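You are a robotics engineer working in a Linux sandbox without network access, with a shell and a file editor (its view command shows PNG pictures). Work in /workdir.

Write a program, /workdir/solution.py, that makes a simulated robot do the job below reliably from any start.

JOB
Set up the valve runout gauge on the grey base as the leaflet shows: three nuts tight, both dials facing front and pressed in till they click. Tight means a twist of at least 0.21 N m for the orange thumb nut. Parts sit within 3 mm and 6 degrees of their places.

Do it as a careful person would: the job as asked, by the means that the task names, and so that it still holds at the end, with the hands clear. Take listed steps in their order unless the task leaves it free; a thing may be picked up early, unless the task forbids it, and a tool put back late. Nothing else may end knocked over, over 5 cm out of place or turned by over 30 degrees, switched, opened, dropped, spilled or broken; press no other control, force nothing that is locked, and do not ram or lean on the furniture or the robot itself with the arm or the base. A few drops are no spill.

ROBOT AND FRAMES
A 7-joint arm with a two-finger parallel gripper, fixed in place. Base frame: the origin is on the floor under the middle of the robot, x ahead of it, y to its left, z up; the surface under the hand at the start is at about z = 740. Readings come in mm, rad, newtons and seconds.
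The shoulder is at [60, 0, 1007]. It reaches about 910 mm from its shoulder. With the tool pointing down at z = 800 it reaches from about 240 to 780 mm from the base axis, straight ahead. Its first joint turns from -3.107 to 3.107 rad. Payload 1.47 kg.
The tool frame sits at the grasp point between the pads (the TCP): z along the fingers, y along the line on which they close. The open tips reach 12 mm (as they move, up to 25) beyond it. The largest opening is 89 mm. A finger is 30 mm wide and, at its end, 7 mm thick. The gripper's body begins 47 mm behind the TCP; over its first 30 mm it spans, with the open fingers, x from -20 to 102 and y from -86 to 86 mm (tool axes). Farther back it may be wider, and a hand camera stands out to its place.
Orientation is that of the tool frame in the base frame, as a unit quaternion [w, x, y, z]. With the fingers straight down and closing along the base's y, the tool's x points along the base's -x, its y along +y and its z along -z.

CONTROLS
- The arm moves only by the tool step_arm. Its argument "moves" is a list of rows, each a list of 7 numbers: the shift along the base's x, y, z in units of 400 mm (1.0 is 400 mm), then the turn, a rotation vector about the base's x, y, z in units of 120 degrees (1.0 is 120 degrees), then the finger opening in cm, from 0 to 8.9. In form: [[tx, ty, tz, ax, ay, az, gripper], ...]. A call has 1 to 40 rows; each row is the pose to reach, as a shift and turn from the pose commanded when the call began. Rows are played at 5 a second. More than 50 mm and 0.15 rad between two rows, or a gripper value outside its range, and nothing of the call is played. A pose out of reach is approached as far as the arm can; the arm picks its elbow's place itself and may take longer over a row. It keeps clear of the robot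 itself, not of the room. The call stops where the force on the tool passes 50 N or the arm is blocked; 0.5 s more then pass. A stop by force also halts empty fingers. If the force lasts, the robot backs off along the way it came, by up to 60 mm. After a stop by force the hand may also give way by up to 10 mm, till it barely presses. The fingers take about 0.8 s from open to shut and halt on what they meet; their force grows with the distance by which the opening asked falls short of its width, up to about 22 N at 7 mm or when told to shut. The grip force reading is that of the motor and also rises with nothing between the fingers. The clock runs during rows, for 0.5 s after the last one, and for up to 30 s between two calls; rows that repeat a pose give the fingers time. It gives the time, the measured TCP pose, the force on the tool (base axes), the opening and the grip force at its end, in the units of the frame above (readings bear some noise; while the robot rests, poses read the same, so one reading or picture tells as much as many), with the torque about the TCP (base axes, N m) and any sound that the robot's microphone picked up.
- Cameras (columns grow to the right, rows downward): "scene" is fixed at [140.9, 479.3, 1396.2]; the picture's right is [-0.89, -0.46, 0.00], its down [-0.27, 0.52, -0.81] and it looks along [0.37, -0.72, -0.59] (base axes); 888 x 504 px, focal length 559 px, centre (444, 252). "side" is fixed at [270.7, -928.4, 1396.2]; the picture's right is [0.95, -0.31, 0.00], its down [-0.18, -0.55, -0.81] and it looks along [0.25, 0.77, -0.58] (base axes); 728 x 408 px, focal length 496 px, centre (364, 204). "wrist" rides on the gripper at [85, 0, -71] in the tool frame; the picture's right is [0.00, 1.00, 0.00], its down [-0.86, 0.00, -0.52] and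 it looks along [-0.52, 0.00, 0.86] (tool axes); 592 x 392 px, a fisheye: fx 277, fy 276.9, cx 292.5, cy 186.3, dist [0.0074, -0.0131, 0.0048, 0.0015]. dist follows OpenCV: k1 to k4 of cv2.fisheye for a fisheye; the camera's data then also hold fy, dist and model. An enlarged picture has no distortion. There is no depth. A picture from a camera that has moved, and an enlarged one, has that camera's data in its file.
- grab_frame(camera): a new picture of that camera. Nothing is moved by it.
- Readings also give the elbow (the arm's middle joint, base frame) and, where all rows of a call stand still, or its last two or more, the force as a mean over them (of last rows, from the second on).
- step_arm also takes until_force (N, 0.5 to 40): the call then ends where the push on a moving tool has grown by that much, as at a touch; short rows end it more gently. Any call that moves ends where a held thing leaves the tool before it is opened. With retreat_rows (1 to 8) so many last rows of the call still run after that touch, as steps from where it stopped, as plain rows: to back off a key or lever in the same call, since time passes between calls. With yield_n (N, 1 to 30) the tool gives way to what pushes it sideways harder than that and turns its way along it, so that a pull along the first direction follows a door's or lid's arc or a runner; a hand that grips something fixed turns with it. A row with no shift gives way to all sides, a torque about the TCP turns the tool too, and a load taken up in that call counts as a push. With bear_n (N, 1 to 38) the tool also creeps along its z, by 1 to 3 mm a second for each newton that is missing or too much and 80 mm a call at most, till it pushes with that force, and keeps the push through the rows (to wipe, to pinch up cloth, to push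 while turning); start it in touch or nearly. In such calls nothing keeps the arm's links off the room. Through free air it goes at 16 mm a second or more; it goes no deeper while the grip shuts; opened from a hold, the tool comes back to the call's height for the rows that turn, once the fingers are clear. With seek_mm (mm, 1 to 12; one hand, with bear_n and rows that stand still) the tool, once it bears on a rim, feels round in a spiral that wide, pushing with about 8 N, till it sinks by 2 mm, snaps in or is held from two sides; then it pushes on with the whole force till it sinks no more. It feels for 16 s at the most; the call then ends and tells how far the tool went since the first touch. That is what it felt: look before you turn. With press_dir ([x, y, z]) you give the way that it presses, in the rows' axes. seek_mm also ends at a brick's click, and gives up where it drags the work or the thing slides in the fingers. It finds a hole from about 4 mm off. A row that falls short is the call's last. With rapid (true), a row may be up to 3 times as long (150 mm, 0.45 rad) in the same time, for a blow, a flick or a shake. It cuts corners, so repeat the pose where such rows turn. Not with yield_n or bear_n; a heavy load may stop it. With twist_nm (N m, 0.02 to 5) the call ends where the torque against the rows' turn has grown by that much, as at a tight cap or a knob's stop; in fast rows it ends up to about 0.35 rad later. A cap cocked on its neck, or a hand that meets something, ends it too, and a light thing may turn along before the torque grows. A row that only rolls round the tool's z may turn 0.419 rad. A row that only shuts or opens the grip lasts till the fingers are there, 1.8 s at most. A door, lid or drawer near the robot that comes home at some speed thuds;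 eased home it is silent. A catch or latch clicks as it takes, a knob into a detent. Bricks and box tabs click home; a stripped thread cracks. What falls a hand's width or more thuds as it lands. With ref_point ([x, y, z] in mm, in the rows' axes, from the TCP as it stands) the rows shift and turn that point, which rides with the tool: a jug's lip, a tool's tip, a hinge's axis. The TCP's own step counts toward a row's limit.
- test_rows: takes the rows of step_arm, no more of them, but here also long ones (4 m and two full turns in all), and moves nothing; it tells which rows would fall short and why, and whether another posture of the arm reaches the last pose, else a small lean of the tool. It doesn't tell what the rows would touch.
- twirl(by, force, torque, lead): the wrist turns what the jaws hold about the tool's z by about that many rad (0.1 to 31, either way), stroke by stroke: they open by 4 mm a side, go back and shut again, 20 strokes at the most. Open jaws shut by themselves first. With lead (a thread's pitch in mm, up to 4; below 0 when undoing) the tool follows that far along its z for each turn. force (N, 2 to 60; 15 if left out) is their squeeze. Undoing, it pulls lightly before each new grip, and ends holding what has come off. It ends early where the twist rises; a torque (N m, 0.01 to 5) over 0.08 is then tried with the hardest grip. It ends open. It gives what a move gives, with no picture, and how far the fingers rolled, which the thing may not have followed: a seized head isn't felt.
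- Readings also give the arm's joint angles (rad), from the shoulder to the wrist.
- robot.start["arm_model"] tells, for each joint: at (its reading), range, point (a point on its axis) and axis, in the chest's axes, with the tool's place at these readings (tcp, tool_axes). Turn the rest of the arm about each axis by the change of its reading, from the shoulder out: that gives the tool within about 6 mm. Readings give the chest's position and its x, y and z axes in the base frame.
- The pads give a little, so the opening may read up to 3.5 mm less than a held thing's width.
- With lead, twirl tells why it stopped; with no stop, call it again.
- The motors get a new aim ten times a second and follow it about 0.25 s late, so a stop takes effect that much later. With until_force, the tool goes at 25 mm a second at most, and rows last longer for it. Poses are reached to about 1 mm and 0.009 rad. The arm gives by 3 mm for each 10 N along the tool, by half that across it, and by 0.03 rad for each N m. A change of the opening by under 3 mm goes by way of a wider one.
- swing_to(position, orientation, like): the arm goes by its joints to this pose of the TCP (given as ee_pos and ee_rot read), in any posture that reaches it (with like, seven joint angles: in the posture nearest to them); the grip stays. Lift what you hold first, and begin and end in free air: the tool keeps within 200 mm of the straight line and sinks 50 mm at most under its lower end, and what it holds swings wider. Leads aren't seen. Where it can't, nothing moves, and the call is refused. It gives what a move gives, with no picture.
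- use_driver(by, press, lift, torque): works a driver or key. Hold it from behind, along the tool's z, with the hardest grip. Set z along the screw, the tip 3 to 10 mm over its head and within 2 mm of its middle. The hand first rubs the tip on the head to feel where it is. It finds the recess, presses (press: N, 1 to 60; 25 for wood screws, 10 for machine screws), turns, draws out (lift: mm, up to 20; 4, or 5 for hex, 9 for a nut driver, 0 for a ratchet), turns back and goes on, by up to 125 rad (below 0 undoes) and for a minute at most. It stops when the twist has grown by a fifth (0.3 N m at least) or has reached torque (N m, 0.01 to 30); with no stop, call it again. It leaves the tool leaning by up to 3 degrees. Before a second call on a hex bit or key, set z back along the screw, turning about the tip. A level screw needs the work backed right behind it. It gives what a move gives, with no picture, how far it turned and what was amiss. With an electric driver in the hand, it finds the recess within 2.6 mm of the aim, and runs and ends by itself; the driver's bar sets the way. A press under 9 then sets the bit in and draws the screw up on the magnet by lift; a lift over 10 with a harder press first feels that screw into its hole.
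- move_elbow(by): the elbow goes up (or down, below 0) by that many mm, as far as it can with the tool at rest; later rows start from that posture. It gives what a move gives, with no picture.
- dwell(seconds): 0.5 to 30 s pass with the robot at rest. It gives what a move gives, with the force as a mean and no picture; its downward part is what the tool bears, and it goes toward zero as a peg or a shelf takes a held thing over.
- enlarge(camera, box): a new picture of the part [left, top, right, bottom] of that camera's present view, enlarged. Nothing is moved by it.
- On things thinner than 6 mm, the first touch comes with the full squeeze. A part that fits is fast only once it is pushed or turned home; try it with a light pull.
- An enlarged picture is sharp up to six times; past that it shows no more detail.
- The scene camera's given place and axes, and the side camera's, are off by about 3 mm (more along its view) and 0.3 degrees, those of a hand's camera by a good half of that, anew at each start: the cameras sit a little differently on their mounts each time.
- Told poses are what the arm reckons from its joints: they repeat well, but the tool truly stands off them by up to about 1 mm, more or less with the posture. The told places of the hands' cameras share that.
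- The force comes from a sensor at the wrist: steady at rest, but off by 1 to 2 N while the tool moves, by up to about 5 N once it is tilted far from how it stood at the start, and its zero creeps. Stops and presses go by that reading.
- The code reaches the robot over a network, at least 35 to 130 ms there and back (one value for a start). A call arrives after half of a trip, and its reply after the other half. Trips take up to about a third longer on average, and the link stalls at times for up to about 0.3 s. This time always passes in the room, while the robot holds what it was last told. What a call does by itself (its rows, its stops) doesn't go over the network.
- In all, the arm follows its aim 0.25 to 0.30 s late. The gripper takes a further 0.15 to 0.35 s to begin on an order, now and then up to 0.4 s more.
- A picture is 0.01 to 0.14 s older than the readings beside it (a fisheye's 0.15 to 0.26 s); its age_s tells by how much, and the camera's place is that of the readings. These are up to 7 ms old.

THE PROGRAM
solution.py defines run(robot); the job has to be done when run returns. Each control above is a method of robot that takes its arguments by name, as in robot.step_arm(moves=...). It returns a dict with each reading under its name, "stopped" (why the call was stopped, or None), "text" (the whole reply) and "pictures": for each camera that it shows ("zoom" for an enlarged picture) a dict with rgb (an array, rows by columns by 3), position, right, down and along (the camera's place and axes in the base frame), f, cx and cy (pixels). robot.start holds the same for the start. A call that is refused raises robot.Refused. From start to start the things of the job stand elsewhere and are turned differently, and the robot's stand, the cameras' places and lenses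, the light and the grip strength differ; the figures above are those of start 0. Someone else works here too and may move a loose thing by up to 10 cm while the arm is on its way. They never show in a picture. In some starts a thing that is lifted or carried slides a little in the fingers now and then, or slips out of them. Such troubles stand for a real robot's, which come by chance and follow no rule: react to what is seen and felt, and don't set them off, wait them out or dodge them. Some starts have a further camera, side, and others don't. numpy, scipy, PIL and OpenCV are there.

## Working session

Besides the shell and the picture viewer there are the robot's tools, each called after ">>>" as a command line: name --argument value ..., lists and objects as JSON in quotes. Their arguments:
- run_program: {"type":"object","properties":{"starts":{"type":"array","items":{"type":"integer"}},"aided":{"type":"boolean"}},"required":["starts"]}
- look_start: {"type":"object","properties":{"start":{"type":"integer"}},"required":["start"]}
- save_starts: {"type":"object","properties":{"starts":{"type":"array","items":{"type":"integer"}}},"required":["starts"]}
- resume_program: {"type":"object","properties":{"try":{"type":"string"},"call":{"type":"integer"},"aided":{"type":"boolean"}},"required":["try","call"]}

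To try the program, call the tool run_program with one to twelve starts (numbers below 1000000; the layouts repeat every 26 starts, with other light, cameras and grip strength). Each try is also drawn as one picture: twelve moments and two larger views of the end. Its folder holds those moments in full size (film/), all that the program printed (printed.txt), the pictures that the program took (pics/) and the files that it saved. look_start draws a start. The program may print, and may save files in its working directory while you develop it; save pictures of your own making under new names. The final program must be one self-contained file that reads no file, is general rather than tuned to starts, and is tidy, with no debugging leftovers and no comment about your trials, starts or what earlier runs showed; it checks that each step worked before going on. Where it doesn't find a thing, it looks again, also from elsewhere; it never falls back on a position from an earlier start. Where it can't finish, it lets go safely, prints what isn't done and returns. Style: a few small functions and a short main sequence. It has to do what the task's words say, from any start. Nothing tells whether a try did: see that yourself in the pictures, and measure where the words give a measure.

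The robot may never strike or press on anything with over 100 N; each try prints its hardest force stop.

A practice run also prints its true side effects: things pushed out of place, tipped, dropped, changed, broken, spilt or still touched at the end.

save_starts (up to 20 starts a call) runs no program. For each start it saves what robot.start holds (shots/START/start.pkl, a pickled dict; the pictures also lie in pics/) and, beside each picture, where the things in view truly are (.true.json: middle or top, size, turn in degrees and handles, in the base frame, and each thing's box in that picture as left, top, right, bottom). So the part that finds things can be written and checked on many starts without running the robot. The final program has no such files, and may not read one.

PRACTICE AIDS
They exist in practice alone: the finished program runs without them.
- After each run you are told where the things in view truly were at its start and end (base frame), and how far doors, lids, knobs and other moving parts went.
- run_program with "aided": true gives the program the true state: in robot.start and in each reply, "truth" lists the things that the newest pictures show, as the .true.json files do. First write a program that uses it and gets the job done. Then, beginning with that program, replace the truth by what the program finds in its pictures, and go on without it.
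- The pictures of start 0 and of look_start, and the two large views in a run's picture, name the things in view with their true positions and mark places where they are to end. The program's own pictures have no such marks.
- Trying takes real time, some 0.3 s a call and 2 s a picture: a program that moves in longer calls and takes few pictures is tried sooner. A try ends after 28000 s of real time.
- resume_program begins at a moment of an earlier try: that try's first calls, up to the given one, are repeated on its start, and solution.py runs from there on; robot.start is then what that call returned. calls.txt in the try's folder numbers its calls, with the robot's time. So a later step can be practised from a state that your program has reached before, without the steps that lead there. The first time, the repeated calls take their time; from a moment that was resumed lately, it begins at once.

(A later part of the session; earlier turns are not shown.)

```bash
cd /workdir; cat src/c_vision.py src/c_wsearch.py
```

```text
# ---------------------------------------------------------------- pictures

class View:
    """An undistorted picture of the hand camera, with the hand's pose and gap at that time."""

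    def __init__(self, picture, tool, gap, mount_error, balance=None):
        rgb = cv2.GaussianBlur(picture["rgb"].astype(np.float32), (0, 0), 1.0)
        self.log, self.size = np.log(rgb + 25), np.array(rgb.shape[1::-1])
        self.f, self.centre = picture["f"], np.array([picture["cx"], picture["cy"]]) - 0.5
        self.told = shift(picture["position"])
        axes = np.column_stack([picture[k] for k in ("right", "down", "along")])
        self.told[:3, :3] = Rotation.from_matrix(axes).as_matrix()
        self.pose, self.tool, self.hand = self.told @ mount_error, tool, (fingers(round(gap)), tool)
        self.clear = ~self.silhouette(*self.hand, grown=4)
        self.balance = np.median(rgb[self.clear], axis=0) if balance is None else balance
        self.hsv = cv2.cvtColor((rgb / self.balance * BENCH_COLOUR).astype(np.float32), cv2.COLOR_RGB2HSV)
        self.hsv[..., 0] = (self.hsv[..., 0] + 60) % 360 - 60
        self.hsv[..., 2] /= np.percentile(self.hsv[..., 2][self.clear], 75)

    def project(self, points):
        local = apply(inv(self.pose), points)
        depth = np.maximum(local[..., 2:], 1)
        return self.centre + self.f * local[..., :2] / depth, depth[..., 0]

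    def on_level(self, pixels, height):
        """The points at that height which show at the pixels."""
        rays = np.c_[(pixels - self.centre) / self.f, np.ones(len(pixels))] @ self.pose[:3, :3].T
        return self.pose[:3, 3] + rays * (height - self.pose[2, 3]) / np.minimum(rays[:, 2:], -0.05)

    def shows(self, pixels):
        """Whether the pixels lie in the picture and beside the hand."""
        inside = ((pixels > 2) & (pixels < self.size - 3)).all(-1)
        return inside & self.at(self.clear, pixels)

    def at(self, image, pixels):
        u, v = np.moveaxis(np.clip(pixels + 0.5, 0, self.size - 1).astype(int), -1, 0)
        return image[v, u]

    def silhouette(self, shape, T, grown=0):
        mask = np.zeros(self.size[::-1], np.uint8)
        for corners in shape.corners:
            pixels = np.clip(self.project(apply(T, corners))[0], -9000, 9000)
            cv2.fillConvexPoly(mask, cv2.convexHull(pixels.round().astype(np.int32)), 1)
        return cv2.dilate(mask, np.ones((2 * grown + 1,) * 2)) > 0

    def coloured(self, colour):
        return (cv2.inRange(self.hsv, *np.transpose(colour)) > 0) & self.clear

    def edge_maps(self):
        """For eight directions: how well an edge across that direction shows near each pixel."""
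        small = cv2.resize(self.log, None, fx=0.5, fy=0.5, interpolation=cv2.INTER_AREA)
        gy, gx = np.gradient(small, axis=(0, 1))
        twice = ((gx + 1j * gy) ** 2).sum(2)
        slope = np.sqrt(abs(twice))
        strength = np.clip((slope - 0.025) / (slope + 0.05), 0, 1)
        maps = [strength * np.clip(np.cos(np.angle(twice) - k * np.pi / 4), 0, 1) for k in range(8)]
        return np.array([cv2.GaussianBlur(cv2.dilate(m.astype(np.float32), np.ones((3, 3))), (0, 0), 1)
                         for m in maps])


def sample(image, pixels):
    pixels = pixels.astype(np.float32)
    return cv2.remap(image, pixels[..., 0], pixels[..., 1], cv2.INTER_LINEAR,
                     borderMode=cv2.BORDER_REPLICATE)


def edge_offsets(view, shape, T, reach, blockers):
    """Searches the picture across each visible edge sample, for reach mm to both sides.

    Returns per sample: how a nudge of T moves it across its edge, the offsets and strengths
    of the picture's edges there, its weight and the size of a pixel.
    """
    eye = view.pose[:3, 3]
    shown = shape.outline(apply(inv(T), eye))
    points = apply(T, shape.points[shown])
    pixels = view.project(points)[0]
    keep = ((pixels > 2) & (pixels < view.size - 3)).all(1)
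    for other, place in [view.hand, *blockers]:
        keep[keep] = ~other.hides(apply(inv(place), eye), apply(inv(place), points[keep]), 0.3)
    shown, points = shown[keep], points[keep]
    if len(shown) < 8:
        return None
    tangents = shape.tangents[shown] @ T[:3, :3].T
    across = np.cross(tangents, points - eye)
    seen_length = norm(across, axis=1) / norm(points - eye, axis=1)
    across /= norm(across, axis=1, keepdims=True)
    pixels, depth = view.project(points)
    along = view.project(points + tangents * 0.1)[0] - pixels
    normal = along[:, ::-1] * (1, -1) / (norm(along, axis=1, keepdims=True) + 1e-9)
    pixel = 0.1 / ((view.project(points + across * 0.1)[0] - pixels) * normal).sum(1)
    size = np.median(abs(pixel))
    count = int(np.clip((reach + shape.glint) / size, 3, 60)) + 2
    steps = np.arange(-count, count + 1)
    lines = pixels[:, None] + steps[:, None] * normal[:, None]
    beside = normal[:, None, ::-1] * (1.5, -1.5)
    profile = sum(sample(view.log, lines + k * beside) for k in (-1, 0, 1)) / 3
    if shape.glint:
        profile = cv2.morphologyEx(profile, cv2.MORPH_OPEN, np.ones((1, 2 * round(shape.glint / 2 / size) + 1)))
    slope = norm(profile[:, 2:] - profile[:, :-2], axis=2) / 2
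    a, b, c = slope[:, :-2], slope[:, 1:-1], slope[:, 2:]
    peak = (b > a) & (b >= c)
    offsets = steps[2:-2] + np.where(peak, (a - c) / np.minimum(2 * (a - 2 * b + c), -1e-9), 0)
    strength = peak * np.clip((b - 0.012) / (b + 0.03), 0, 1)
    motion = np.c_[across, np.cross(points - T[:3, 3], across)]
    return motion, offsets * pixel[:, None], strength, shape.weights[shown] * seen_length, abs(pixel)


def fit(shape, guess, views, spread, blockers=(), reaches=(5, 2.5, 1.2, 0.8), axes=np.eye(4)):
    """Moves the shape from guess till its edges lie on those of the pictures.

    spread holds how far it may shift along (mm) and turn about (degrees) the given axes.
    Returns the pose and the share of its visible edges that the pictures bear out, with an
    allowance for a shiny thing, whose outline mirrors its surroundings.
    """
    frame = np.kron(np.eye(2), axes[:3, :3])
    prior = frame @ np.diag(np.r_[spread[:3], np.radians(spread[3:])] ** -2.0) @ frame.T
    T, share = guess, 0.0
    for reach in reaches:
        found = [f for f in (edge_offsets(v, shape, T, reach, blockers) for v in views) if f]
        if not found:
            return guess, 0.0
        away, delta = difference(T, guess), np.zeros(6)
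        for blur in np.linspace(0.6, 0.25, 6) * reach:
            matrix, vector, borne = prior.copy(), -prior @ away, []
            for motion, offsets, strength, weight, pixel in found:
                width = np.maximum(1.2 * pixel, max(blur, 0.3 + shape.glint / 10))[:, None]
                odds = strength * np.exp(-0.5 * ((offsets - (motion @ delta)[:, None]) / width) ** 2)
                total = odds.sum(1) + 1e-9
                support = total / (total + 0.15)
                trust = weight * support / (3 * width[:, 0]) ** 2
                matrix += motion.T @ (motion * trust[:, None])
                vector += motion.T @ (trust * (odds * offsets).sum(1) / total)
                borne.append((weight @ np.minimum(total / 0.3, 1), weight.sum()))
            delta = np.linalg.solve(matrix, vector)
        T, share = nudged(T, delta), np.divide(*np.sum(borne, axis=0))
    return T, share * (1 + shape.glint / 18)


# ---------------------------------------------------------------- finding things

FLAT, PROPPED = (5, 5, 0.3, 0.3, 0.3, 6), (5, 5, 6, 10, 10, 8)
SOCKETS = {("dial", "holder"), ("dial", "arm")}
# How a thing is taken to lie: as it is laid out, on any of its sides, or as it may have fallen.
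USUAL, ANY_SIDE, ANYHOW = range(3)
Clues = collections.namedtuple("Clues", "mask edges")


def ranked(pairs):
    return sorted(pairs, key=lambda pair: -pair[0])


def headings(kind, T, count):
    """The pose T turned to count headings, less those that look alike."""
    angles = np.arange(count) * 360 / count
    for twin in TWINS[kind][1:]:
        spin = T @ twin @ inv(T)
        if spin[2, 2] > 0.999:
            angles = angles[angles < (179.9 if spin[0, 0] < -0.999 else 1)]
    return [turn(Z, angle) @ T for angle in angles]


def any_lies(kind):
    """Turns that bring each side and each corner of a thing to the top; the long valve only tilts."""
    if kind == "valve":
        return [turn(X, pitch) for pitch in range(-30, 31, 10)]
    if kind in TUBES:
        return [turn(X, pitch) for pitch in range(0, 91, 18)]
    lies = []
    for pitch, spin in itertools.product(range(-90, 91, 30), range(0, 360, 30)):
        lie = turn(X, pitch) @ turn(Y, spin)
        if all((lie @ twin)[2] @ old[2] < 0.92 for old in lies for twin in TWINS[kind]):
            lies.append(lie)
    return lies


def templates(kind, manner):
    """Poses in which a thing of the kind may lie over the origin."""
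    if manner == ANYHOW:
        lies = [shift(0, 0, BENCH + 39) @ lie @ shift(-SHAPES[kind].centre) for lie in any_lies(kind)]
    else:
        lies = [laid(kind, lie) for lie in LYING[kind][:1 if manner == USUAL and kind != "dial" else None]]
        lies += [shift(0, 0, BENCH + 25)] if kind == "valve" else []
    return [T for lie in lies for T in headings(kind, lie, 4 * math.ceil(SHAPES[kind].radius / 5))]


def template_scores(view, shape, T, spots, clues):
    """How well the picture fits the shape at the pose T, shifted to each of the spots."""
    middle = shift(spots.mean(0)) @ T
    shown = shape.facing(apply(inv(middle), view.pose[:3, 3]))
    length = np.cumsum(shape.weights[shown])
    shown = shown[np.searchsorted(length, np.linspace(0.3, length[-1] - 0.3, 48))]
    edge = apply(middle, shape.points[shown])
    along = view.project(edge + shape.tangents[shown] @ T[:3, :3].T)[0] - view.project(edge)[0]
    direction = np.round(np.arctan2(along[:, 0], -along[:, 1]) * 8 / np.pi).astype(int) % 8
    core = apply(T, 0.3 * shape.centre + 0.7 * shape.skin[::len(shape.skin) // 12])
    scores = view.at(clues.mask, view.project(core + spots[:, None])[0]).mean(1) ** 0.5
    good = scores > 0.55
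    pixels = view.project(apply(T, shape.points[shown]) + spots[good, None])[0]
    u, v = np.moveaxis(np.clip(pixels / 2 + 0.25, 0, view.size // 2 - 1).astype(int), -1, 0)
    scores[good] *= np.where(view.shows(pixels), clues.edges[direction, v, u], 0.15).mean(1)
    return scores * good


def unexplained(kind, view, known, manner):
    """The pixels that have the kind's colour and the picture's edges, less those of the known things."""
    mask, lines = view.coloured(COLOURS[kind]), np.zeros(view.edge_maps.shape[1:], np.uint8)
    for thing in known:
        bears = {"rest": USUAL, "base": ANY_SIDE}.get(thing.kind, ANYHOW if thing.seated else math.inf)
        if manner < bears or thing.kind == kind:
            mask &= ~view.silhouette(thing.shape, thing.pose, 1)
        shown = thing.shape.outline(apply(inv(thing.pose), view.pose[:3, 3])) if manner != USUAL else []
        pixels = view.project(apply(thing.pose, thing.shape.points[shown]))[0]
        u, v = (pixels[view.shows(pixels)] / 2 + 0.25).astype(int).T
        lines[v, u] = 1
    return Clues(mask, view.edge_maps * np.where(cv2.dilate(lines, np.ones((5, 5))), np.float32(0.4), 1))


def tiles(shape, height, view, mask):
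    """Spots of the bench over which the shape's middle may be, in groups that lie close together."""
    step = max(2.5, shape.radius / 25)
    seeds = cv2.morphologyEx(mask.astype(np.uint8), cv2.MORPH_OPEN, np.ones((2, 2)))
    spots = view.on_level(np.argwhere(cv2.dilate(seeds, np.ones((7, 7)))[::2, ::2])[:, ::-1] * 2, height)
    spots = spots[(spots[:, 0] > 270) & (spots[:, 0] < 930)]
    spots = np.unique((spots / step).round() * (step, step, 0), axis=0)
    groups = np.unique(spots // (32 * step), axis=0, return_inverse=True)[1].ravel()
    return [spots[groups == group] for group in set(groups) if sum(groups == group) > 8]


def best_spot(shape, T, spots, views, clues):
    """The best score of the shape at T shifted to one of the spots, and that pose."""
    scores = np.sort([template_scores(view, shape, T, spots, clues[view]) for view in views], axis=0)
    scores = scores[len(views) // 3:].mean(0)
    return scores.max(), shift(spots[scores.argmax()]) @ T


def guesses(kind, clues, manner):
    """Scored poses at which the views, by their clues, may show a thing of the kind."""
    shape, poses = SHAPES[kind], templates(kind, manner)
    height = apply(poses[0], shape.centre)[2]
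    for view in clues:
        for spots in tiles(shape, height, view, clues[view].mask):
            near = best_views(clues, spots.mean(0) + height * Z, 4)
            flat = (best_spot(shape, T, spots, [view], clues) for T in poses)
            if manner != ANYHOW:
                yield from flat
            elif len(near) > 1 and view in near[-2:]:
                for _, T in ranked(flat)[:25]:
                    sight = view.pose[:3, 3] - apply(T, shape.centre)
                    line_of_sight = np.outer(np.arange(-36, 80, 3), sight / sight[2])
                    yield best_spot(shape, T, line_of_sight, near, clues)


def solids(things):
    return [(thing.shape, thing.pose) for thing in things]


def crossing(kind, T, known):
    """The share of a thing at T that would lie inside the known things."""
    skin, centre = apply(T, SHAPES[kind].skin[::5]), apply(T, SHAPES[kind].centre)
    return sum(other.shape.holds(apply(inv(other.pose), skin), -1.5).mean() for other in known
               if norm(other.centre - centre) < other.shape.radius + SHAPES[kind].radius
               and (kind, other.kind) not in SOCKETS)


def colour_match(kind, T, views, known):
    """How far a thing at T would have its colour, where the views show it."""
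    shape, matches = SHAPES[kind], []
    core = apply(T, 0.25 * shape.centre + 0.75 * shape.skin[::5])
    for view in views:
        points = core
        for other, place in solids(known):
            points = points[~other.hides(apply(inv(place), view.pose[:3, 3]), apply(inv(place), points))]
        pixels = view.project(points)[0]
        matches += list(view.at(view.coloured(COLOURS[kind]), pixels[view.shows(pixels)]))
    enough = 0.22 if kind in ("valve", "dial", "brass") else 0.5
    return min(1, sum(matches) / max(len(matches), len(core) / 2) / enough)


def wrong_side(T, views):
    """The share of the views in which a dial at T shows its other side: only the face has print."""
    wrong, patch = [], np.mgrid[0:1, -11:11:0.8, -11:11:0.8][:, 0].transpose(1, 2, 0)
    for view in views:
        sight = apply(inv(T), view.pose[:3, 3])
        pixels = view.project(apply(T, patch + 8.4 * np.sign(sight[0]) * X))[0]
        if abs(sight[0]) > 0.4 * norm(sight) and view.shows(pixels).all():
            ink = cv2.morphologyEx(sample(view.log, pixels).mean(2), cv2.MORPH_BLACKHAT, np.ones((7, 7)))
            wrong.append((np.percentile(ink[2:-2, 2:-2], 97) > 0.035) != (sight[0] < 0))
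    return np.mean(wrong or 0)


def judge(kind, T, views, known, spread, reaches=(5, 2.5, 1.2, 0.8)):
    """Fits a thing of the kind from the guess T; returns how sure it is and its pose."""
    T, share = fit(SHAPES[kind], T, views, spread, solids(known), reaches)
    sunk = max(0, BENCH - 1.5 - apply(T, SHAPES[kind].vertices)[:, 2].min())
    flaws = 3 * crossing(kind, T, known) + sunk / 20 + (0.3 * wrong_side(T, views) if kind == "dial" else 0)
    return share * colour_match(kind, T, views, known) ** 0.5 - flaws, T


def propped(kind, sure, T, views, known):
    """Tries whether a thing that fits poorly at T lies a little aside or is propped up."""
    shape, centre = SHAPES[kind], shift(apply(T, SHAPES[kind].centre))
    if not 0.3 < sure < 0.9:
        return sure, T
    level = np.delete(T[:3, :3].T, abs(T[2, :3]).argmax(), axis=0)
    sight = np.mean([view.pose[:3, 3] for view in views], axis=0) - centre[:3, 3]
    tries = [judge(kind, shift(9 * axis) @ T, views, known, FLAT) for axis in (*level, *-level)]
    for axis, nearer in itertools.product((0 * Z, *level, *-level), (0, 10) if len(views) > 1 else (0,)):
        tilted = shift(nearer * sight / sight[2]) @ centre @ turn(axis, 14) @ inv(centre) @ T
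        rise = max(0, BENCH - apply(tilted, shape.vertices)[:, 2].min())
        tries.append(judge(kind, shift(0, 0, rise) @ tilted, views, known, PROPPED))
    best, pose = ranked(tries)[0]
    return propped(kind, best - 0.04, pose, views, known) if best > sure + 0.06 else (sure, T)


def best_views(views, point, count=3):
    """The views that show the point best."""
    def worth(view):
        pixel, depth = view.project(point)
        return view.f / depth * (1.5 - abs(pixel - view.centre).max() / view.centre[0])
    return sorted((v for v in views if v.shows(v.project(point)[0])), key=worth)[-count:]


def search(kind, views, known, manner=USUAL):
    """Fits of things of the kind that aren't known yet, as (sureness, pose), the best first."""
    shape, tried, found = SHAPES[kind], [], []
    marks = shape.vertices[::max(1, len(shape.vertices) // 8)]
    clues = {view: unexplained(kind, view, known, manner) for view in views}
    for score, T in ranked(guesses(kind, clues, manner)):
        if len(found) == (24 if manner == ANYHOW else 12) or score < 0.15:
            break
        if all(abs(apply(T, marks) - old).max() > 14 for old in tried) and crossing(kind, T, known) < 0.2:
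            tried += [apply(T @ twin, marks) for twin in TWINS[kind]]
            near = best_views(views, apply(T, shape.centre))
            if manner == ANYHOW:
                T = fit(shape, T, near, PROPPED, solids(known), (8, 5, 3))[0]
            found.append(judge(kind, T, near, known, PROPPED if manner == ANYHOW else FLAT))
    return ranked(found)


def find_leaflet(base, views):
    """The leaflet leans against the wall, somewhere behind the base."""
    places = [base.pose @ shift(x, y, -16) for x in (100, 120) for y in range(-200, 201, 20)]
    fits = [fit(SHAPES["leaflet"], T, views, (10, 10, 0.3, 0.3, 1, 2), reaches=(12, 6, 3, 1.5)) for T in places]
    return Thing("leaflet", max(fits, key=lambda f: f[1])[0])


def calibrate(base, views):
    """Finds how the hand camera sits off its told place, from views of the base from several sides."""
    middle, sightings = shift(base.shape.centre), {}
    for view in views:
        pose, share = fit(base.shape, base.pose, [view], (7, 7, 7, 1, 1, 1), reaches=(14, 9, 5, 2.5, 1.2, 0.8))
        if share > 0.75:
            sightings[view] = inv(view.pose) @ pose @ middle

    def misfits(guess):
        mount, pose = nudged(np.eye(4), guess[:6]), nudged(base.pose, guess[6:])
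        misses = [difference(view.told @ mount @ seen, pose @ middle) for view, seen in sightings.items()]
        return np.r_[np.ravel(np.reshape(misses, (-1, 6)) / np.repeat([0.6, 0.005], 3)),
                     guess[:6] / (2.5, 2.5, 4, 0.003, 0.003, 0.003), guess[6:] / (50, 50, 50, 1, 1, 1),
                     (pose[2, 3] - BENCH - 16) / 0.3, pose[2, :2] / 0.0005]

    best = least_squares(misfits, np.zeros(12), loss="soft_l1", x_scale="jac").x
    base.pose = nudged(base.pose, best[6:])
    return nudged(np.eye(4), best[:6])
```

```bash
cd /workdir; cat src/d_arm.py src/e_plan.py
```

```text
# ---------------------------------------------------------------- the arm's reach and bulk

SHOULDER = np.array([60.0, 0.0, 1007.0])
REACH = 641.0
DOWN = turn(X, 180)
CAMERA = shift(85, 0, -71) @ turn(Y, -31.1) @ turn(Z, 90)


def fingertip(gap):
    """How far the fingers reach beyond the TCP."""
    return math.sqrt(55 ** 2 - (gap / 2 - 9) ** 2) - 30


def hand_boxes(width, gap):
    """Low and high corners of the boxes that hold the hand's half at +y, from width to gap."""
    h, tip = gap / 2, fingertip(width)
    return np.array([
        ((-16, h, tip - 39), (16, h + 7, tip)), ((-7.5, h, tip - 45), (7.5, h + 14, tip - 8)),
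        ((-14, h - 2, tip - 60), (14, h + 24, tip - 41)),
        ((-14, h - 12, tip - 85), (14, h + 34, tip - 49)),
        ((-7, 30, -95), (7, min(h + 51, 87), tip - 58 - gap / 8)),
        ((-20, -52, -80), (31, 52, -45)), ((-38, -52, -150), (38, 52, -76)),
        ((-53, -53, -280), (53, 53, -140)), ((-56, -18, -120), (0, 18, -77)),
        ((74, -22, -96), (110, 22, -62)), ((30, -15, -126), (90, 15, -85))])


@functools.lru_cache(None)
def fingers(gap):
    return Shape([box(*corners.T) * (1, side, 1) for corners in hand_boxes(gap, gap)[:6]
                  for side in (-1, 1)], spacing=50)


def wrists(tools):
    """For tool poses: the wrist's centre, its distance from the shoulder, its bend and its roll."""
    x, y, z, tcp = np.moveaxis(tools[..., :3, :], -1, 0)
    flange = tcp - 247 * z - SHOULDER
    unit = lambda v: v / (norm(v, axis=-1, keepdims=True) + 1e-9)
    across = lambda v: unit(v - (v * z).sum(-1, keepdims=True) * z)
    outward = unit(flange * (1, 1, 0))
    offset = across(outward + 0.5 * Z * (z * outward).sum(-1, keepdims=True).clip(0))
    wrist = flange - 76 * offset
    far = norm(wrist, axis=-1)
    pitch = (np.arcsin(wrist[..., 2] / far) - 0.22
             - np.arccos(np.clip((far ** 2 + 34700) / (702 * far), -1, 1)))[..., None]
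    forearm = np.cos(pitch) * unit(wrist * (1, 1, 0)) + np.sin(pitch) * Z
    return (wrist + SHOULDER, far, np.arccos(np.clip((forearm * z).sum(-1), -1, 1)),
            np.arctan2(-(offset * y).sum(-1), (offset * x).sum(-1)))


def strain(tools):
    """How hard the arm finds these poses; infinite where it can't reach them."""
    _, far, bend, roll = wrists(tools)
    lean = np.degrees(np.arccos(np.clip(-tools[..., 2, 2], -1, 1)))
    cost = ((lean / 38) ** 2 + np.clip((far - 610) / 30, 0, None) + np.clip(2 - bend / 0.25, 0, None)
            + np.clip((abs(roll) - 2.6) / 0.4, 0, None))
    beyond = (far > REACH) | (far < 230) | (lean > 68) | ((abs(roll) > 2.95) & (far > 600))
    return np.where(beyond, np.inf, cost)


def within_reach(T):
    """T, drawn toward the shoulder as far as the arm needs it."""
    for _ in range(4):
        wrist, far = wrists(T)[:2]
        inward = (SHOULDER - wrist) * (1, 1, 0)
        T = shift(inward / norm(inward) * max(far - REACH - 2, 0)) @ T
    return T


def box_distance(points, boxes):
    outside = np.maximum(np.maximum(boxes[:, 0] - points[:, None], points[:, None] - boxes[:, 1]), 0)
    return math.sqrt(np.einsum("ijk,ijk->ij", outside, outside).min(initial=1e4))


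def bench_room(tools, boxes):
    """The height of the hand's lowest corner above the bench."""
    up = tools[..., 2, :3] * 1.0
    up[..., 1] = -abs(up[..., 1])
    lowest = up @ boxes.mean(1).T - abs(up) @ np.ptp(boxes, axis=1).T / 2
    return np.minimum(lowest.min(-1) + tools[..., 2, 3], wrists(tools)[0][..., 2] - 62) - BENCH


def room(tool, boxes, points, enough=20.0):
    """The least distance between the hand and the points, counted up to enough."""
    local = (points - tool[:3, 3]) @ tool[:3, :3]
    local[:, 1] = abs(local[:, 1])
    near = ((local > boxes.min((0, 1)) - enough) & (local < boxes.max((0, 1)) + enough)).all(1)
    return min(box_distance(local[near], boxes), enough)


def to_polar(T):
    """A pose as bearing, radius and height about the shoulder, lean (two numbers) and roll."""
    x, y = T[:2, 3] - SHOULDER[:2]
    local = turn(Z, -math.degrees(math.atan2(y, x))) @ T
    axis = np.cross(-Z, local[:3, 2])
    lean = axis * math.atan2(norm(axis), -local[2, 2]) / (norm(axis) + 1e-12)
    upright = inv(nudged(DOWN, np.r_[0, 0, 0, lean])) @ local
    return np.r_[math.atan2(y, x), math.hypot(x, y), T[2, 3], lean[:2],
                 math.atan2(upright[1, 0], upright[0, 0])]


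def from_polar(polar):
    bearing, radius, height, lean_x, lean_y, roll = polar
    local = nudged(DOWN, np.r_[radius, 0, height, lean_x, lean_y, 0]) @ turn(Z, math.degrees(roll))
    return shift(SHOULDER[:2], 0) @ turn(Z, math.degrees(bearing)) @ local


def sweep(*corners):
    """Poses, one for each row, along straight lines between polar corners."""
    poses = []
    for a, b in zip(corners, corners[1:]):
        marks = [from_polar(a + (b - a) * k / 12) for k in range(13)]
        steps = np.array([difference(B, A) for A, B in zip(marks, marks[1:])])
        count = 12 * max(norm(steps[:, :3], axis=1).max() / 42, norm(steps[:, 3:], axis=1).max() / 0.14)
        count = math.ceil(count - 1e-3)
        poses += [within_reach(from_polar(a + (b - a) * (k + 1) / count)) for k in range(count)]
    return poses


def line(start, goal, step=40.0):
    delta = difference(goal, start)
    count = max(1, math.ceil(norm(delta[:3]) / step), math.ceil(norm(delta[3:]) / 0.13))
    return [nudged(start, delta * (k + 1) / count) for k in range(count)]


# ---------------------------------------------------------------- planning grips and hand-overs

SPARE = 10.0        # how much wider than a thing the fingers open
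HOVER = 60.0        # how far short of a grip the hand stops to look
HAND_OVER = 4.0     # the cost of setting a thing down and taking it again
SNAG = 2.5          # the cost of a pose of the tool in which something has gone wrong
RANDOM = np.random.default_rng(0)

# Where the pads may bear: closing axis, width, and the middle and half sides of the patch.
PINCHES = {
    "vee": [(Y, 14, (0, 0, 14), (22, 0, 13)), (X, 44, (0, 0, 15), (0, 7, 15))],
    "stop": [(X, 44, (0, 0, 13), (0, 7, 11)), (Y, 23, (0, 0, 26), (2, 0, 2))],
    "valve": [(X, 7, (0, 5, 0), (0, 26, 0))],
    "roller": [(Y, 20, (-3, 0, 9), (12, 0, 9)), (X, 82, (16, 0, 11), (0, 1, 1)),
               (Z, 18, (-5, 0, 9), (14, 9, 0))],
    "arm": [(Y, 22, (-15, 0, 7), (38, 0, 7)), (Z, 14, (-15, 0, 7), (38, 10, 0))],
    "nut": [(Y, 28, (0, 0, 8), (0, 0, 8))],
    "black": [(Y, 20, (0, 0, 44), (0, 0, 22))],
    "brass": [(Y, 20, (0, 0, 32), (0, 0, 20))],
    "dial": [(Y, 42, (-2, 0, 0), (6, 0, 0)), (X, 17, (0, 0, 0), (0, 10, 10))]}
# How far a thing may be tipped about its x and its y (degrees) and still fall on its feet.
TIPS = {"arm": (42, 69), "roller": (32, 60), "nut": (40, 40), "vee": (12, 42), "stop": (10, 35)}
ROUND_THE_BEZEL = [turn(X, angle) for angle in (15, -15, 30, -30, 45, -45)]

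# A place for a thing: its pose, the thing that bears it, how far it slides in from above,
# and whether it is the thing's seat in the gauge.
Place = collections.namedtuple("Place", "pose owner lift final", defaults=(None, 0, False))
# Tool poses in a thing's frame, with the thing's width, the fingers' opening and a cost for each.
Grips = collections.namedtuple("Grips", "poses widths openings costs")
# One carry: the tool's pose for taking the thing, the thing's pose in the hand, and where it goes.
Step = collections.namedtuple("Step", "cost thing tool held width opening place")


@functools.lru_cache(None)
def grips(kind):
    """All good tool poses for holding a thing of the kind, in the thing's frame."""
    found = []
    for axis, width, middle, half in PINCHES[kind]:
        patch = np.array(list(itertools.product(*(np.linspace(-h, h, h + 1) for h in half)))) + middle
        tip, boxes = fingertip(width), hand_boxes(width, width + SPARE)
        for roll, angle in itertools.product((0, 180), range(0, 360, 15)):
            facing = shift(middle) @ turn(axis, angle) @ turn(np.cross(Y, axis), 90) @ turn(Z, roll)
            for bite, offset in itertools.product((-7, -4, -1, 2, 5, 8, 11, 15, 20), (0, -5, 5, -10, 10)):
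                tool = facing @ shift(offset, 0, bite - tip)
                x, _, z = apply(inv(tool), patch).T
                depth = np.minimum(16 - abs(x), 19.5 - abs(z - tip + 19.5))
                if depth.max() > 4 and room(tool, boxes, SHAPES[kind].skin, 3) > 2:
                    borne = patch[depth > 0]
                    cost = (6 / (2 + norm(borne.std(0))) + norm(borne.mean(0) - middle) / 12
                            + max(0, 9 - depth.max()) / 3 + abs(offset) / 30)
                    found.append((tool, width, min(width + SPARE, 89), cost + 4 * (width > 70)))
    if kind == "dial":
        found += [(spin @ tool, 42, opening, cost + 0.6) for tool, width, opening, cost in found
                  for spin in ROUND_THE_BEZEL if width == 42 and cost < 2.2
                  and room(spin @ tool, hand_boxes(width, opening), SHAPES[kind].skin, 3) > 2]
    return Grips(*map(np.array, zip(*found)))


def tightness(gap, least):
    return np.where(gap < least, np.inf, np.clip((least + 3.5 - gap) / 1.9, 0, None) ** 2)


def prospects(kind, ways, place):
    """The tool's poses and their costs on an empty bench, for each twin and grip at the place."""
    tools = place.pose @ np.array(TWINS[kind])[:, None] @ ways.poses
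    cost = np.where(tools[..., 2, 2] < -0.37, ways.costs, np.inf)
    if kind == "nut" and place.lift:
        off_axis = norm(apply(inv(place.pose), tools[..., :3, 3])[..., :2], axis=-1)
        cost[(tools[..., 2, 2] > -0.995) | (off_axis > 2.5)] = np.inf
    for width, opening in set(zip(ways.widths, ways.openings)):
        some = np.isfinite(cost) & (ways.widths == width)
        cost[some] += tightness(bench_room(tools[some], hand_boxes(width, opening)), 1.5)
    some = np.isfinite(cost)
    cost[some] += np.maximum(strain(tools[some]), strain(shift(0, 0, place.lift + 5) @ tools[some]))
    return tools, cost


def surroundings(points, centre):
    """The points near centre, thinned out where only the bulk of the hand can come."""
    far = norm(points - centre, axis=1)
    return np.vstack([points[far < 70], thinned(points[(far >= 70) & (far < 380)], 7)])


def crowding(tool, width, opening, points):
    """The cost of the hand's nearness to the points, as it comes in along the tool's z and shuts."""
    boxes = hand_boxes(width, opening)
    boxes[:, 0] -= (0, (opening - width) / 2, HOVER)
    boxes[5:] += np.array([-2, 2])[:, None]
    cost = tightness(room(tool, boxes, points, 5), 1.0)
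    return cost + tightness(norm(points - wrists(tool)[0], axis=1).min(initial=99), 66) if cost < 9 else np.inf


def cheapest_chain(table, ends):
    """The cheapest way from place 0 to one of the ends, as its cost and a list of (place, grip)."""
    left = np.where(ends, 0, np.inf)
    for _ in range(4 if len(table) > 2 else 1):
        onward = table + left[:, None]
        onward[0] = np.inf
        totals = table + onward.min(0)
        left = np.where(ends, 0, totals.min(1) + HAND_OVER)
    chain, place = [], 0
    while np.isfinite(left[0]) and not ends[place]:
        way = totals[place].argmin()
        chain += [(place, way), (onward[:, way].argmin(), way)]
        place = chain[-1][0]
    return left[0], chain


def first_step(thing, ways, places, ends, scene):
    """Plans from the first of the places to an end, testing for room only what the plan uses."""
    tools, costs = map(np.array, zip(*(prospects(thing.kind, ways, place) for place in places)))
    for snag in scene.snags:
        costs += SNAG * (abs(tools - snag) < (0.3, 0.3, 0.3, 15)).all((-2, -1))
    table, points, tested, near = costs.min(1), scene.points(thing), set(), {}
    while True:
        cost, chain = cheapest_chain(table, np.array(ends))
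        chain = [(place, costs[place, :, way].argmin(), way) for place, way in chain]
        if tested.issuperset(chain):
            break
        for place, twin, way in set(chain) - tested:
            if place not in near:
                near[place] = surroundings(points, apply(places[place].pose, thing.shape.centre))
            costs[place, twin, way] += crowding(
                tools[place, twin, way], ways.widths[way], ways.openings[way], near[place])
            table[place, way] = costs[place, :, way].min()
        tested.update(chain)
    if not chain:
        return None
    take, give, way = tools[chain[0]], tools[chain[1]], chain[0][2]
    held = inv(take) @ places[0].pose
    log("plan", thing.kind, cost, "steps", len(chain) // 2, "tested", len(tested), "w", ways.widths[way], ways.openings[way], "polar", np.degrees(to_polar(take)[3:]).round(), np.degrees(to_polar(give)[3:]).round(), "grip", ways.poses[way][:3, 3].round())  # DEV
    return Step(cost, thing, take, held, ways.widths[way], ways.openings[way],
                places[chain[1][0]]._replace(pose=give @ held))


def free_spot(thing, scene):
    """A spot of the bench that is easy to reach and far from everything but the thing."""
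    spots = np.mgrid[380:640:10, -280:281:10].reshape(2, -1).T + (0, scene.base.centre[1])
    free = np.minimum(cKDTree(scene.points(thing)[:, :2]).query(spots)[0], 120)
    return spots[np.argmax(free - abs(norm(spots - SHOULDER[:2], axis=1) - 450) / 6)]


def resting_places(thing, scene):
    """Places where the thing may be set down for a while: on the free bench, or in the holder."""
    spot, others = free_spot(thing, scene), cKDTree(scene.points(thing))
    lies = LYING[thing.kind][:{"valve": 1, "arm": 4, "roller": 4}.get(thing.kind, 2)]
    poses = [shift(spot, 0) @ T for lie in lies for T in headings(thing.kind, laid(thing.kind, lie), 12)]
    places = [Place(T) for T in poses if others.query(apply(T, thing.shape.skin[::9]))[0].min() > 8]
    for holder in scene.of_kind("holder") if thing.kind == "dial" else ():
        for pose in holder.pose @ np.array(KEEPERS["dial"][1]):
            if all(norm(other.centre - pose[:3, 3]) > 40 for other in scene.others(thing, holder)):
                places.append(Place(pose, holder, 36))
    return places


def plan_to_seat(thing, seat, scene):
    """The first step of the easiest way to the seat, with changes of grip if they are needed."""
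    ways, places = grips(thing.kind), [Place(thing.pose), seat]
    step = first_step(thing, ways, places, [False, True], scene)
    if step and step.cost < 2 * HAND_OVER + 4:
        return step
    places += resting_places(thing, scene)
    return first_step(thing, ways, places, [place is seat for place in places], scene)


def plan_upright(thing, scene):
    """The first step toward letting go of an overturned thing so that it falls on its feet."""
    if thing.kind not in TIPS or thing.pose[2, 2] > 0.7:
        return None
    spot, places = free_spot(thing, scene), [Place(thing.pose)] + resting_places(thing, scene)
    tips = [turn(axis, part * most) for axis, most in zip((X, Y), TIPS[thing.kind]) for part in (-1, 1)]
    tipped = [Place(shift(spot, 2) @ T) for tip in tips for T in headings(thing.kind, laid(thing.kind, tip), 12)]
    ends = [False] * len(places) + [True] * len(tipped)
    return first_step(thing, grips(thing.kind), places + tipped, ends, scene)


def plan_aside(thing, scene, ways):
    """A step to a resting place."""
    places = [Place(thing.pose)] + resting_places(thing, scene)
    return first_step(thing, ways, places, [place is not places[0] for place in places], scene)


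def next_step(parts, seat, scene):
    """Brings one of the parts nearer to the seat, or takes away what is in its way."""
    steps = ([step for thing in parts if (step := plan_to_seat(thing, seat, scene))]
             or [step for thing in parts if (step := plan_upright(thing, scene))])
    if steps:
        return min(steps, key=lambda step: step.cost)
    neighbours = [thing for thing in scene.others(*parts) if thing.kind in PINCHES and not thing.seated
                  and any(cKDTree(part.skin).query(thing.skin)[0].min() < 25 for part in parts)]
    return next(filter(None, (plan_aside(thing, scene, grips(thing.kind)) for thing in neighbours)), None)


def fingertip_poses(thing):
    """Poses in which the shut fingertips bear on the top of the thing, the easiest first."""
    skin = thing.skin
    tops = thinned(skin[skin[:, 2] > skin[:, 2].max() - 2.5], 12)
    leans = [turn(Z, heading) @ turn(Y, lean) @ turn(Z, roll) @ DOWN for roll in range(0, 360, 30)
             for lean, heading in [(0, 0), *itertools.product((20, 40), range(0, 360, 60))]]
    tools = np.array([shift(top) @ lean @ shift(0, 0, -fingertip(0)) for top in tops for lean in leans])
    costs = strain(tools) + norm((tools[:, :3, 3] - thing.centre)[:, :2], axis=1) / 15
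    return tools[np.argsort(costs + RANDOM.uniform(0, 0.5, len(costs)))[:np.isfinite(costs).sum()]]


def level_paths(passable, step=5):
    """Chains of level shifts that are all passable, the shortest first."""
    steps = sorted(itertools.product((-step, 0, step), repeat=2), key=norm)
    queue, seen = [[(0, 0, 0)]], set()
    for path in queue:
        if len(path) > 3:
            yield path
        for dx, dy in steps if len(path) < 40 else ():
            move = (path[-1][0] + dx, path[-1][1] + dy, 0)
            if move not in seen and passable(move):
                queue.append(path + [move])
            seen.add(move)


def plan_drag(thing, scene):
    """Poses in which the shut fingertips wipe a cornered thing into the open, or toward it."""
    points, skin = surroundings(scene.points(thing), thing.centre), thing.skin[::5]
    walls, rated = cKDTree(points[points[:, 2] > skin[:, 2].min() + 4]), []
    clear = lambda tool: strain(tool) + crowding(tool, 0, 0, points) < 9
    struck = functools.cache(lambda move, slack: thing.shape.holds(
        apply(inv(thing.pose), walls.data - move), -slack).sum())
    for slack, tool in itertools.product((2, 5), itertools.islice(filter(clear, fingertip_poses(thing)), 25)):
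        for path in level_paths(lambda move: struck(move, slack) <= struck((0, 0, 0), slack)
                                and clear(shift(move) @ tool)):
            free = walls.query(skin + path[-1])[0].min() - max(norm(thing.centre + path[-1] - SHOULDER) - 740, 0)
            if free > 22:
                return [shift(move) @ tool for move in path]
            rated.append((free - slack + norm(path[-1]) / 10 + RANDOM.uniform(0, 3), (tool, path)))
    if not rated:
        raise Mishap("the fingers can't get at it")
    tool, path = ranked(rated)[0][1]
    return [shift(move) @ tool for move in path]


class Scene:
    """What is known to be on the bench, where things were sought in vain and where steps failed."""

    def __init__(self, base):
        self.base, self.things, self.clutter = base, [base], np.zeros((0, 3))
        self.stale, self.misses, self.snags = True, [], []

    def of_kind(self, kind):
        return [thing for thing in self.things if thing.kind == kind]

    def others(self, *left_out):
        return [thing for thing in self.things if thing not in left_out]

    def points(self, *left_out):
        return np.vstack([self.clutter] + [thing.skin for thing in self.others(*left_out)])

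    def on_base(self, thing):
        below = apply(inv(self.base.pose), [thing.centre]) * (1, 1, 0) - 8 * Z
        return self.base.shape.holds(below, 10).any()

    def doubts(self, thing):
        """How often a close look failed to find such a thing at its place."""
        return sum(miss.kind == thing.kind and norm(miss.centre - thing.centre) < 6 for miss in self.misses)

    def open_seats(self):
        """The seats that are still empty, in the leaflet's order, as (kind, place)."""
        seats = []
        for kind, spot, lift in SEATS:
            pose = self.base.pose @ shift(spot)
            near = lambda thing: norm(thing.pose[:3, 3] - pose[:3, 3])
            if not any(thing.seated and near(thing) < 10 for thing in self.of_kind(kind)):
                arms = self.of_kind("arm") if kind == "dial" else []
                seats.append((kind, Place(pose, min(arms, key=near, default=self.base), lift, True)))
        return seats
```

```bash
cd /workdir; cat src/f_hand.py src/g_survey.py
```

```text
# ---------------------------------------------------------------- moving and looking

class Mishap(Exception):
    """A step went wrong and may be tried again."""


# A held thing, its pose in the tool's frame and its width between the pads.
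Load = collections.namedtuple("Load", "thing pose width")


class Hand:
    """The arm, its gripper and its camera."""

    def __init__(self, robot):
        self.robot, self.lens = robot, robot.start["pictures"]["wrist"]
        self.mount_error, self.balance, self.load, self.sound = np.eye(4), None, None, None
        self.note(robot.start)
        self.opening = self.gap

    def note(self, reply):
        self.reply, self.gap = reply, reply["finger_gap"]
        self.joints, self.force = np.array(reply["joint angles"]), np.array(reply["contact_force"])
        self.tool = shift(reply["ee_pos"])
        self.tool[:3, :3] = Rotation.from_quat(np.roll(reply["ee_rot"], -1)).as_matrix()
        for heard in re.findall("heard:.*", reply["text"]):
            self.sound = [self.sound, *re.findall("snap|pop", heard)][-1]
        if self.load and self.gap < self.load.width * 0.75 - 2:
            self.load = None
            raise Mishap("it slipped out of the fingers")

    def play(self, poses, rest=0, **options):
        """Runs through the poses; tells whether the arm got to the last one."""
        poses = list(poses) or [self.tool]
        poses += poses[-1:] * rest
        scale = np.repeat([400, math.radians(120)], 3)
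        for first in range(0, len(poses), 40):
            part = poses[first:first + 40]
            rows = [[*map(float, difference(T, self.tool) / scale), min(float(self.opening) / 10, 8.9)]
                    for T in part]
            self.note(self.robot.step_arm(moves=rows, **options))
            miss = difference(part[-1], self.tool)
            if self.reply["stopped"] or norm(miss[:3]) > 5 or norm(miss[3:]) > 0.06:
                return False
        return True

    def move(self, goal, step=40.0, **options):
        return self.play(line(self.tool, goal, step), **options)

    def grip(self, opening):
        self.opening, self.load = opening, None
        self.play([], rest=2)

    def untwist(self):
        """Brings the elbow back over the line from shoulder to wrist, high above the bench."""
        start = to_polar(self.tool)
        top = np.r_[start[:2], max(start[2], 1000), start[3:]]
        self.play(sweep(start, top, np.r_[top[0], min(top[1], 520), top[2:]]))
        posture = [float(start[0]), 0.3, 0, 1.6, 0, 1.2, float(wrists(self.tool)[3])]
        if self.tool[2, 3] > 950:
            with contextlib.suppress(self.robot.Refused):
                self.note(self.robot.swing_to(position=self.reply["ee_pos"],
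                                              orientation=self.reply["ee_rot"], like=posture))

    def routes(self, goal):
        """Ways to goal as (up, across, down), the lowest and straightest first."""
        start, end = to_polar(self.tool), to_polar(goal)
        wound = lambda angle, near: angle + math.tau * round((near - angle) / math.tau)
        start[5] = wound(start[5], self.joints[6] + self.joints[4] * max(math.cos(self.joints[5]), 0))
        roll = wrists(goal)[3]
        if abs(wound(roll, start[5])) < math.pi + 0.03:
            roll = wound(roll, start[5])
        end[5] = wound(end[5], roll)
        for rise, radius in sorted(itertools.product(range(0, 300, 25), (900, 600, 480)),
                                   key=lambda way: way[0] - way[1] / 4):
            height = min(max(start[2], end[2]) + rise, max(start[2], end[2], 1150))
            tops = [np.r_[p[0], r, height, p[3:]] for p in (start, end)
                    for r in (p[1], min(p[1], radius))]
            yield sweep(start, tops[0]), sweep(*tops[:2], *tops[:1:-1]), sweep(tops[2], end)

    def bulk(self, opening):
        """Boxes that hold the hand and its load while the fingers go to the opening."""
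        gaps = sorted((self.gap, self.gap if self.load else opening))
        boxes = np.vstack([hand_boxes(0, gaps[1]), hand_boxes(0, gaps[0])[:4]])
        if self.load:
            corners = apply(self.load.pose, self.load.thing.shape.vertices)
            corners = np.vstack([corners, corners * (1, -1, 1)])
            boxes = np.vstack([boxes, [(corners.min(0), corners.max(0))]])
        return boxes

    def travel(self, goal, points, opening=0):
        """Takes the hand to goal over everything, feeling its way down; tells whether it got there."""
        for attempt in range(3):
            if attempt or abs(self.joints[2]) > (1.5 if self.load else 0.8):
                self.untwist()
            boxes = self.bulk(opening)
            up, across, down = next(
                (route for route in self.routes(goal)
                 if all(bench_room(T, boxes) > 15 and room(T, boxes, points) > 15 for T in route[1])),
                ([], [], []))
            if up and up[-1][2, 3] > self.tool[2, 3] + 2 and not self.play(up):
                continue
            self.opening = opening
            high = [T for T in down if bench_room(T, boxes) > 110]
            if (self.play(across + across[-1:] + high) and self.play(down[len(high):], rest=3, until_force=12)
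                    and norm(difference(goal, self.tool)[:3]) < 30):
                return True
        return False

    def look(self, target=None, half=150):
        """A square picture of the hand camera about the target, half pixels to each side of it."""
        middle = np.array([self.lens["cx"], self.lens["cy"]])
        if target is not None:
            sight = apply(inv(self.tool @ CAMERA), target)
            aside = norm(sight[:2]) + 1e-6
            middle += sight[:2] / aside * self.lens["f"] * math.atan2(aside, sight[2])
        middle = np.clip(middle, half, np.array(self.lens["rgb"].shape[1::-1]) - half).astype(int)
        reply = self.robot.enlarge(camera="wrist", box=np.r_[middle - half, middle + half].tolist())
        view = View(reply["pictures"]["zoom"], self.tool, self.gap, self.mount_error, self.balance)
        log("look", view=view)  # DEV
        self.balance = view.balance
        return view


def viewpoint(target, distance, heading, tilt):
    """The tool pose from which the hand camera looks at target; tilt 31 looks straight down."""
    return (shift(target) @ turn(Z, heading) @ DOWN @ turn(Y, tilt)
            @ shift(-apply(CAMERA, (0, 0, distance))))


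def best_viewpoint(target, distance, inner):
    """An easy pose for a look at target from above, with the wrist toward the spot inner."""
    tilts, headings = np.mgrid[31:0:-10, 0:360:30].reshape(2, -1)
    tools = np.array([viewpoint(target, distance, h, t) for h, t in zip(headings, tilts)])
    wrist, far = wrists(tools)[:2]
    cost = np.minimum(strain(tools), far / 50) + (31 - tilts) / 12 + norm(wrist[:, :2] - inner, axis=1) / 150
    return within_reach(tools[cost.argmin()])


# ---------------------------------------------------------------- surveying the bench

COUNTS = dict(holder=1, rest=1, vee=2, stop=1, arm=2, nut=3, roller=1, brass=1, dial=2, black=1, valve=1)
BARE, TAPE = ((33, 80), (0.11, 0.34), (0.3, 9)), ((38, 56), (0.3, 1), (0.62, 9))
WORKPLACE = 360.0   # how far the parts are laid out to either side of the base's middle
# The rounds of a survey: the spots to look at (x, and y from the base's middle), how things are
# taken to lie, and how sure a find has to be. The spots differ a little from survey to survey.
ROUNDS = [
    ([(460, -300), (700, -300), (720, -100), (460, -100), (460, 100), (720, 100), (700, 300), (460, 300)],
     (USUAL, ANY_SIDE), 0.75),
    ([(380, 200), (590, 300), (780, 200), (590, 0), (380, 0), (380, -200), (590, -300), (780, -200)],
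     (USUAL, ANY_SIDE, ANYHOW), 0.65)]


def find_base(hand):
    """Finds the base, and how the hand camera truly sits."""
    for y in (0, -150, 150):
        hand.travel(best_viewpoint((600, y, BENCH), 510, (300, y)), np.zeros((0, 3)), 89)
        views = [hand.look(half=170)]
        sure, pose = (search("base", views, []) or [(0, None)])[0]
        if sure > 0.75:
            break
    else:
        return None
    base = Thing("base", pose)
    for heading in (100, 0, -100):
        hand.travel(within_reach(viewpoint(apply(pose, (5, -30, 30)), 260, heading, 10)), base.skin, 89)
        views.append(hand.look())
    hand.mount_error = calibrate(base, views)
    log("base", base.pose, "mount", hand.mount_error)  # DEV
    return base


def surest(kind, found, scene):
    """Of the found (sureness, pose) pairs, the best ones for the things that the scene lacks."""
    rated, taken, picked = [], scene.of_kind(kind), []
    for sure, T in found:
        thing = Thing(kind, T)
        astray = abs(thing.centre[1] - scene.base.centre[1]) > WORKPLACE
        rated.append((sure - 0.2 * astray - 0.06 * scene.doubts(thing), thing))
    for sure, thing in ranked(rated):
        if len(taken) < COUNTS[kind] and not any(thing.overlaps(other) for other in taken):
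            taken.append(thing)
            picked.append((sure, thing))
    return picked


def candidates(kind, scene, views, hints, manners):
    """The likeliest things of the kind, with their sureness. hints are poses to try first."""
    keeper, places = KEEPERS.get(kind, (None, []))
    hints = hints + [thing.pose @ place for thing in scene.of_kind(keeper) for place in places]
    near = lambda T: best_views(views, apply(T, SHAPES[kind].centre))
    found = [judge(kind, T, near(T), scene.things, FLAT) for T in hints]
    lacking = COUNTS[kind] - len(scene.of_kind(kind))
    certain = lambda: sum(sure > 0.9 for sure, _ in surest(kind, found, scene)) == lacking
    for manner in manners:
        if not certain():
            found += search(kind, views, scene.things, manner)
        if not certain() and manner != USUAL:
            found += [propped(kind, sure, T, near(T), scene.things) for sure, T in ranked(found)[:5]]
    return surest(kind, found, scene)


def add_missing(scene, views, hints, manners, least):
    """Adds to the scene what it lacks and the views show."""
    for kind, count in COUNTS.items():
        if len(scene.of_kind(kind)) < count:
            poses = [thing.pose for thing in hints if thing.kind == kind]
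            for sure, thing in candidates(kind, scene, views, poses, manners):
                log("found" if sure > least else "cand", kind, sure, thing.pose)  # DEV
                if sure > least:
                    scene.things.append(thing)


def find_clutter(scene, views):
    """Points that fill whatever else stands on the bench: no view shows bare bench behind them."""
    middle = scene.base.centre[1]
    cells = np.mgrid[310:930:7, middle - 520:middle + 520:7, BENCH + 5:BENCH + 110:8].transpose(1, 2, 3, 0)
    free, strange = np.zeros((2, *cells.shape[:3]), bool)
    for view in views:
        pixels = view.project(cells)[0]
        shown, bare = view.shows(pixels), view.coloured(BARE) | view.coloured(TAPE)
        bare = cv2.morphologyEx(bare.astype(np.uint8), cv2.MORPH_OPEN, np.ones((5, 5))) > 0
        known = np.any([view.silhouette(thing.shape, thing.pose, 4) for thing in scene.things], axis=0)
        free |= shown & view.at(bare, pixels)
        strange |= shown & ~view.at(bare | known, pixels)
    filled = strange & ~free
    filled[..., 0] = cv2.morphologyEx(filled[..., 0].astype(np.uint8), cv2.MORPH_OPEN, np.ones((2, 2)))
    points = cells[np.logical_and.accumulate(filled, axis=2)]
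    return points[cKDTree(scene.points()[:, :2]).query(points[:, :2])[0] > 9]


def mark_seated(scene, before):
    """Notes the parts that have fallen into their seats, and a valve that has stayed in its own."""
    for kind, seat in scene.open_seats():
        if kind not in ("nut", "dial", "valve") or any(old.kind == kind and old.seated for old in before):
            for thing in scene.of_kind(kind):
                if thing.shape.holds(apply(inv(seat.pose), thing.skin), 2.5).all():
                    thing.pose, thing.seated = seat.pose, True


def survey(hand, scene):
    """Finds anew all that lies loose, the valve too till the roller holds it down."""
    points, middle, views = scene.points(), scene.base.centre[1], []
    clamped = any(roller.seated for roller in scene.of_kind("roller"))
    loose = [thing for thing in scene.things
             if thing.kind in COUNTS and (not thing.seated or thing.kind == "valve" and not clamped)]
    scene.things, scene.clutter = scene.others(*loose), np.zeros((0, 3))
    hints = loose + [Thing(kind, seat.pose) for kind, seat in scene.open_seats()[:1]]
    for spots, manners, least in ROUNDS:
        for x, y in spots + RANDOM.uniform(-20, 20, 2):
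            hand.travel(best_viewpoint((x, middle + y, BENCH), 370, (500, middle)), points, 89)
            views.append(hand.look())
        if not scene.of_kind("leaflet"):
            scene.things.append(find_leaflet(scene.base, views))
            log("leaflet", scene.things[-1].pose)  # DEV
        add_missing(scene, views, hints, manners, least)
        if all(len(scene.of_kind(kind)) == count for kind, count in COUNTS.items()):
            break
    mark_seated(scene, loose)
    scene.clutter = find_clutter(scene, views)
    log("clutter", len(scene.clutter))  # DEV
```

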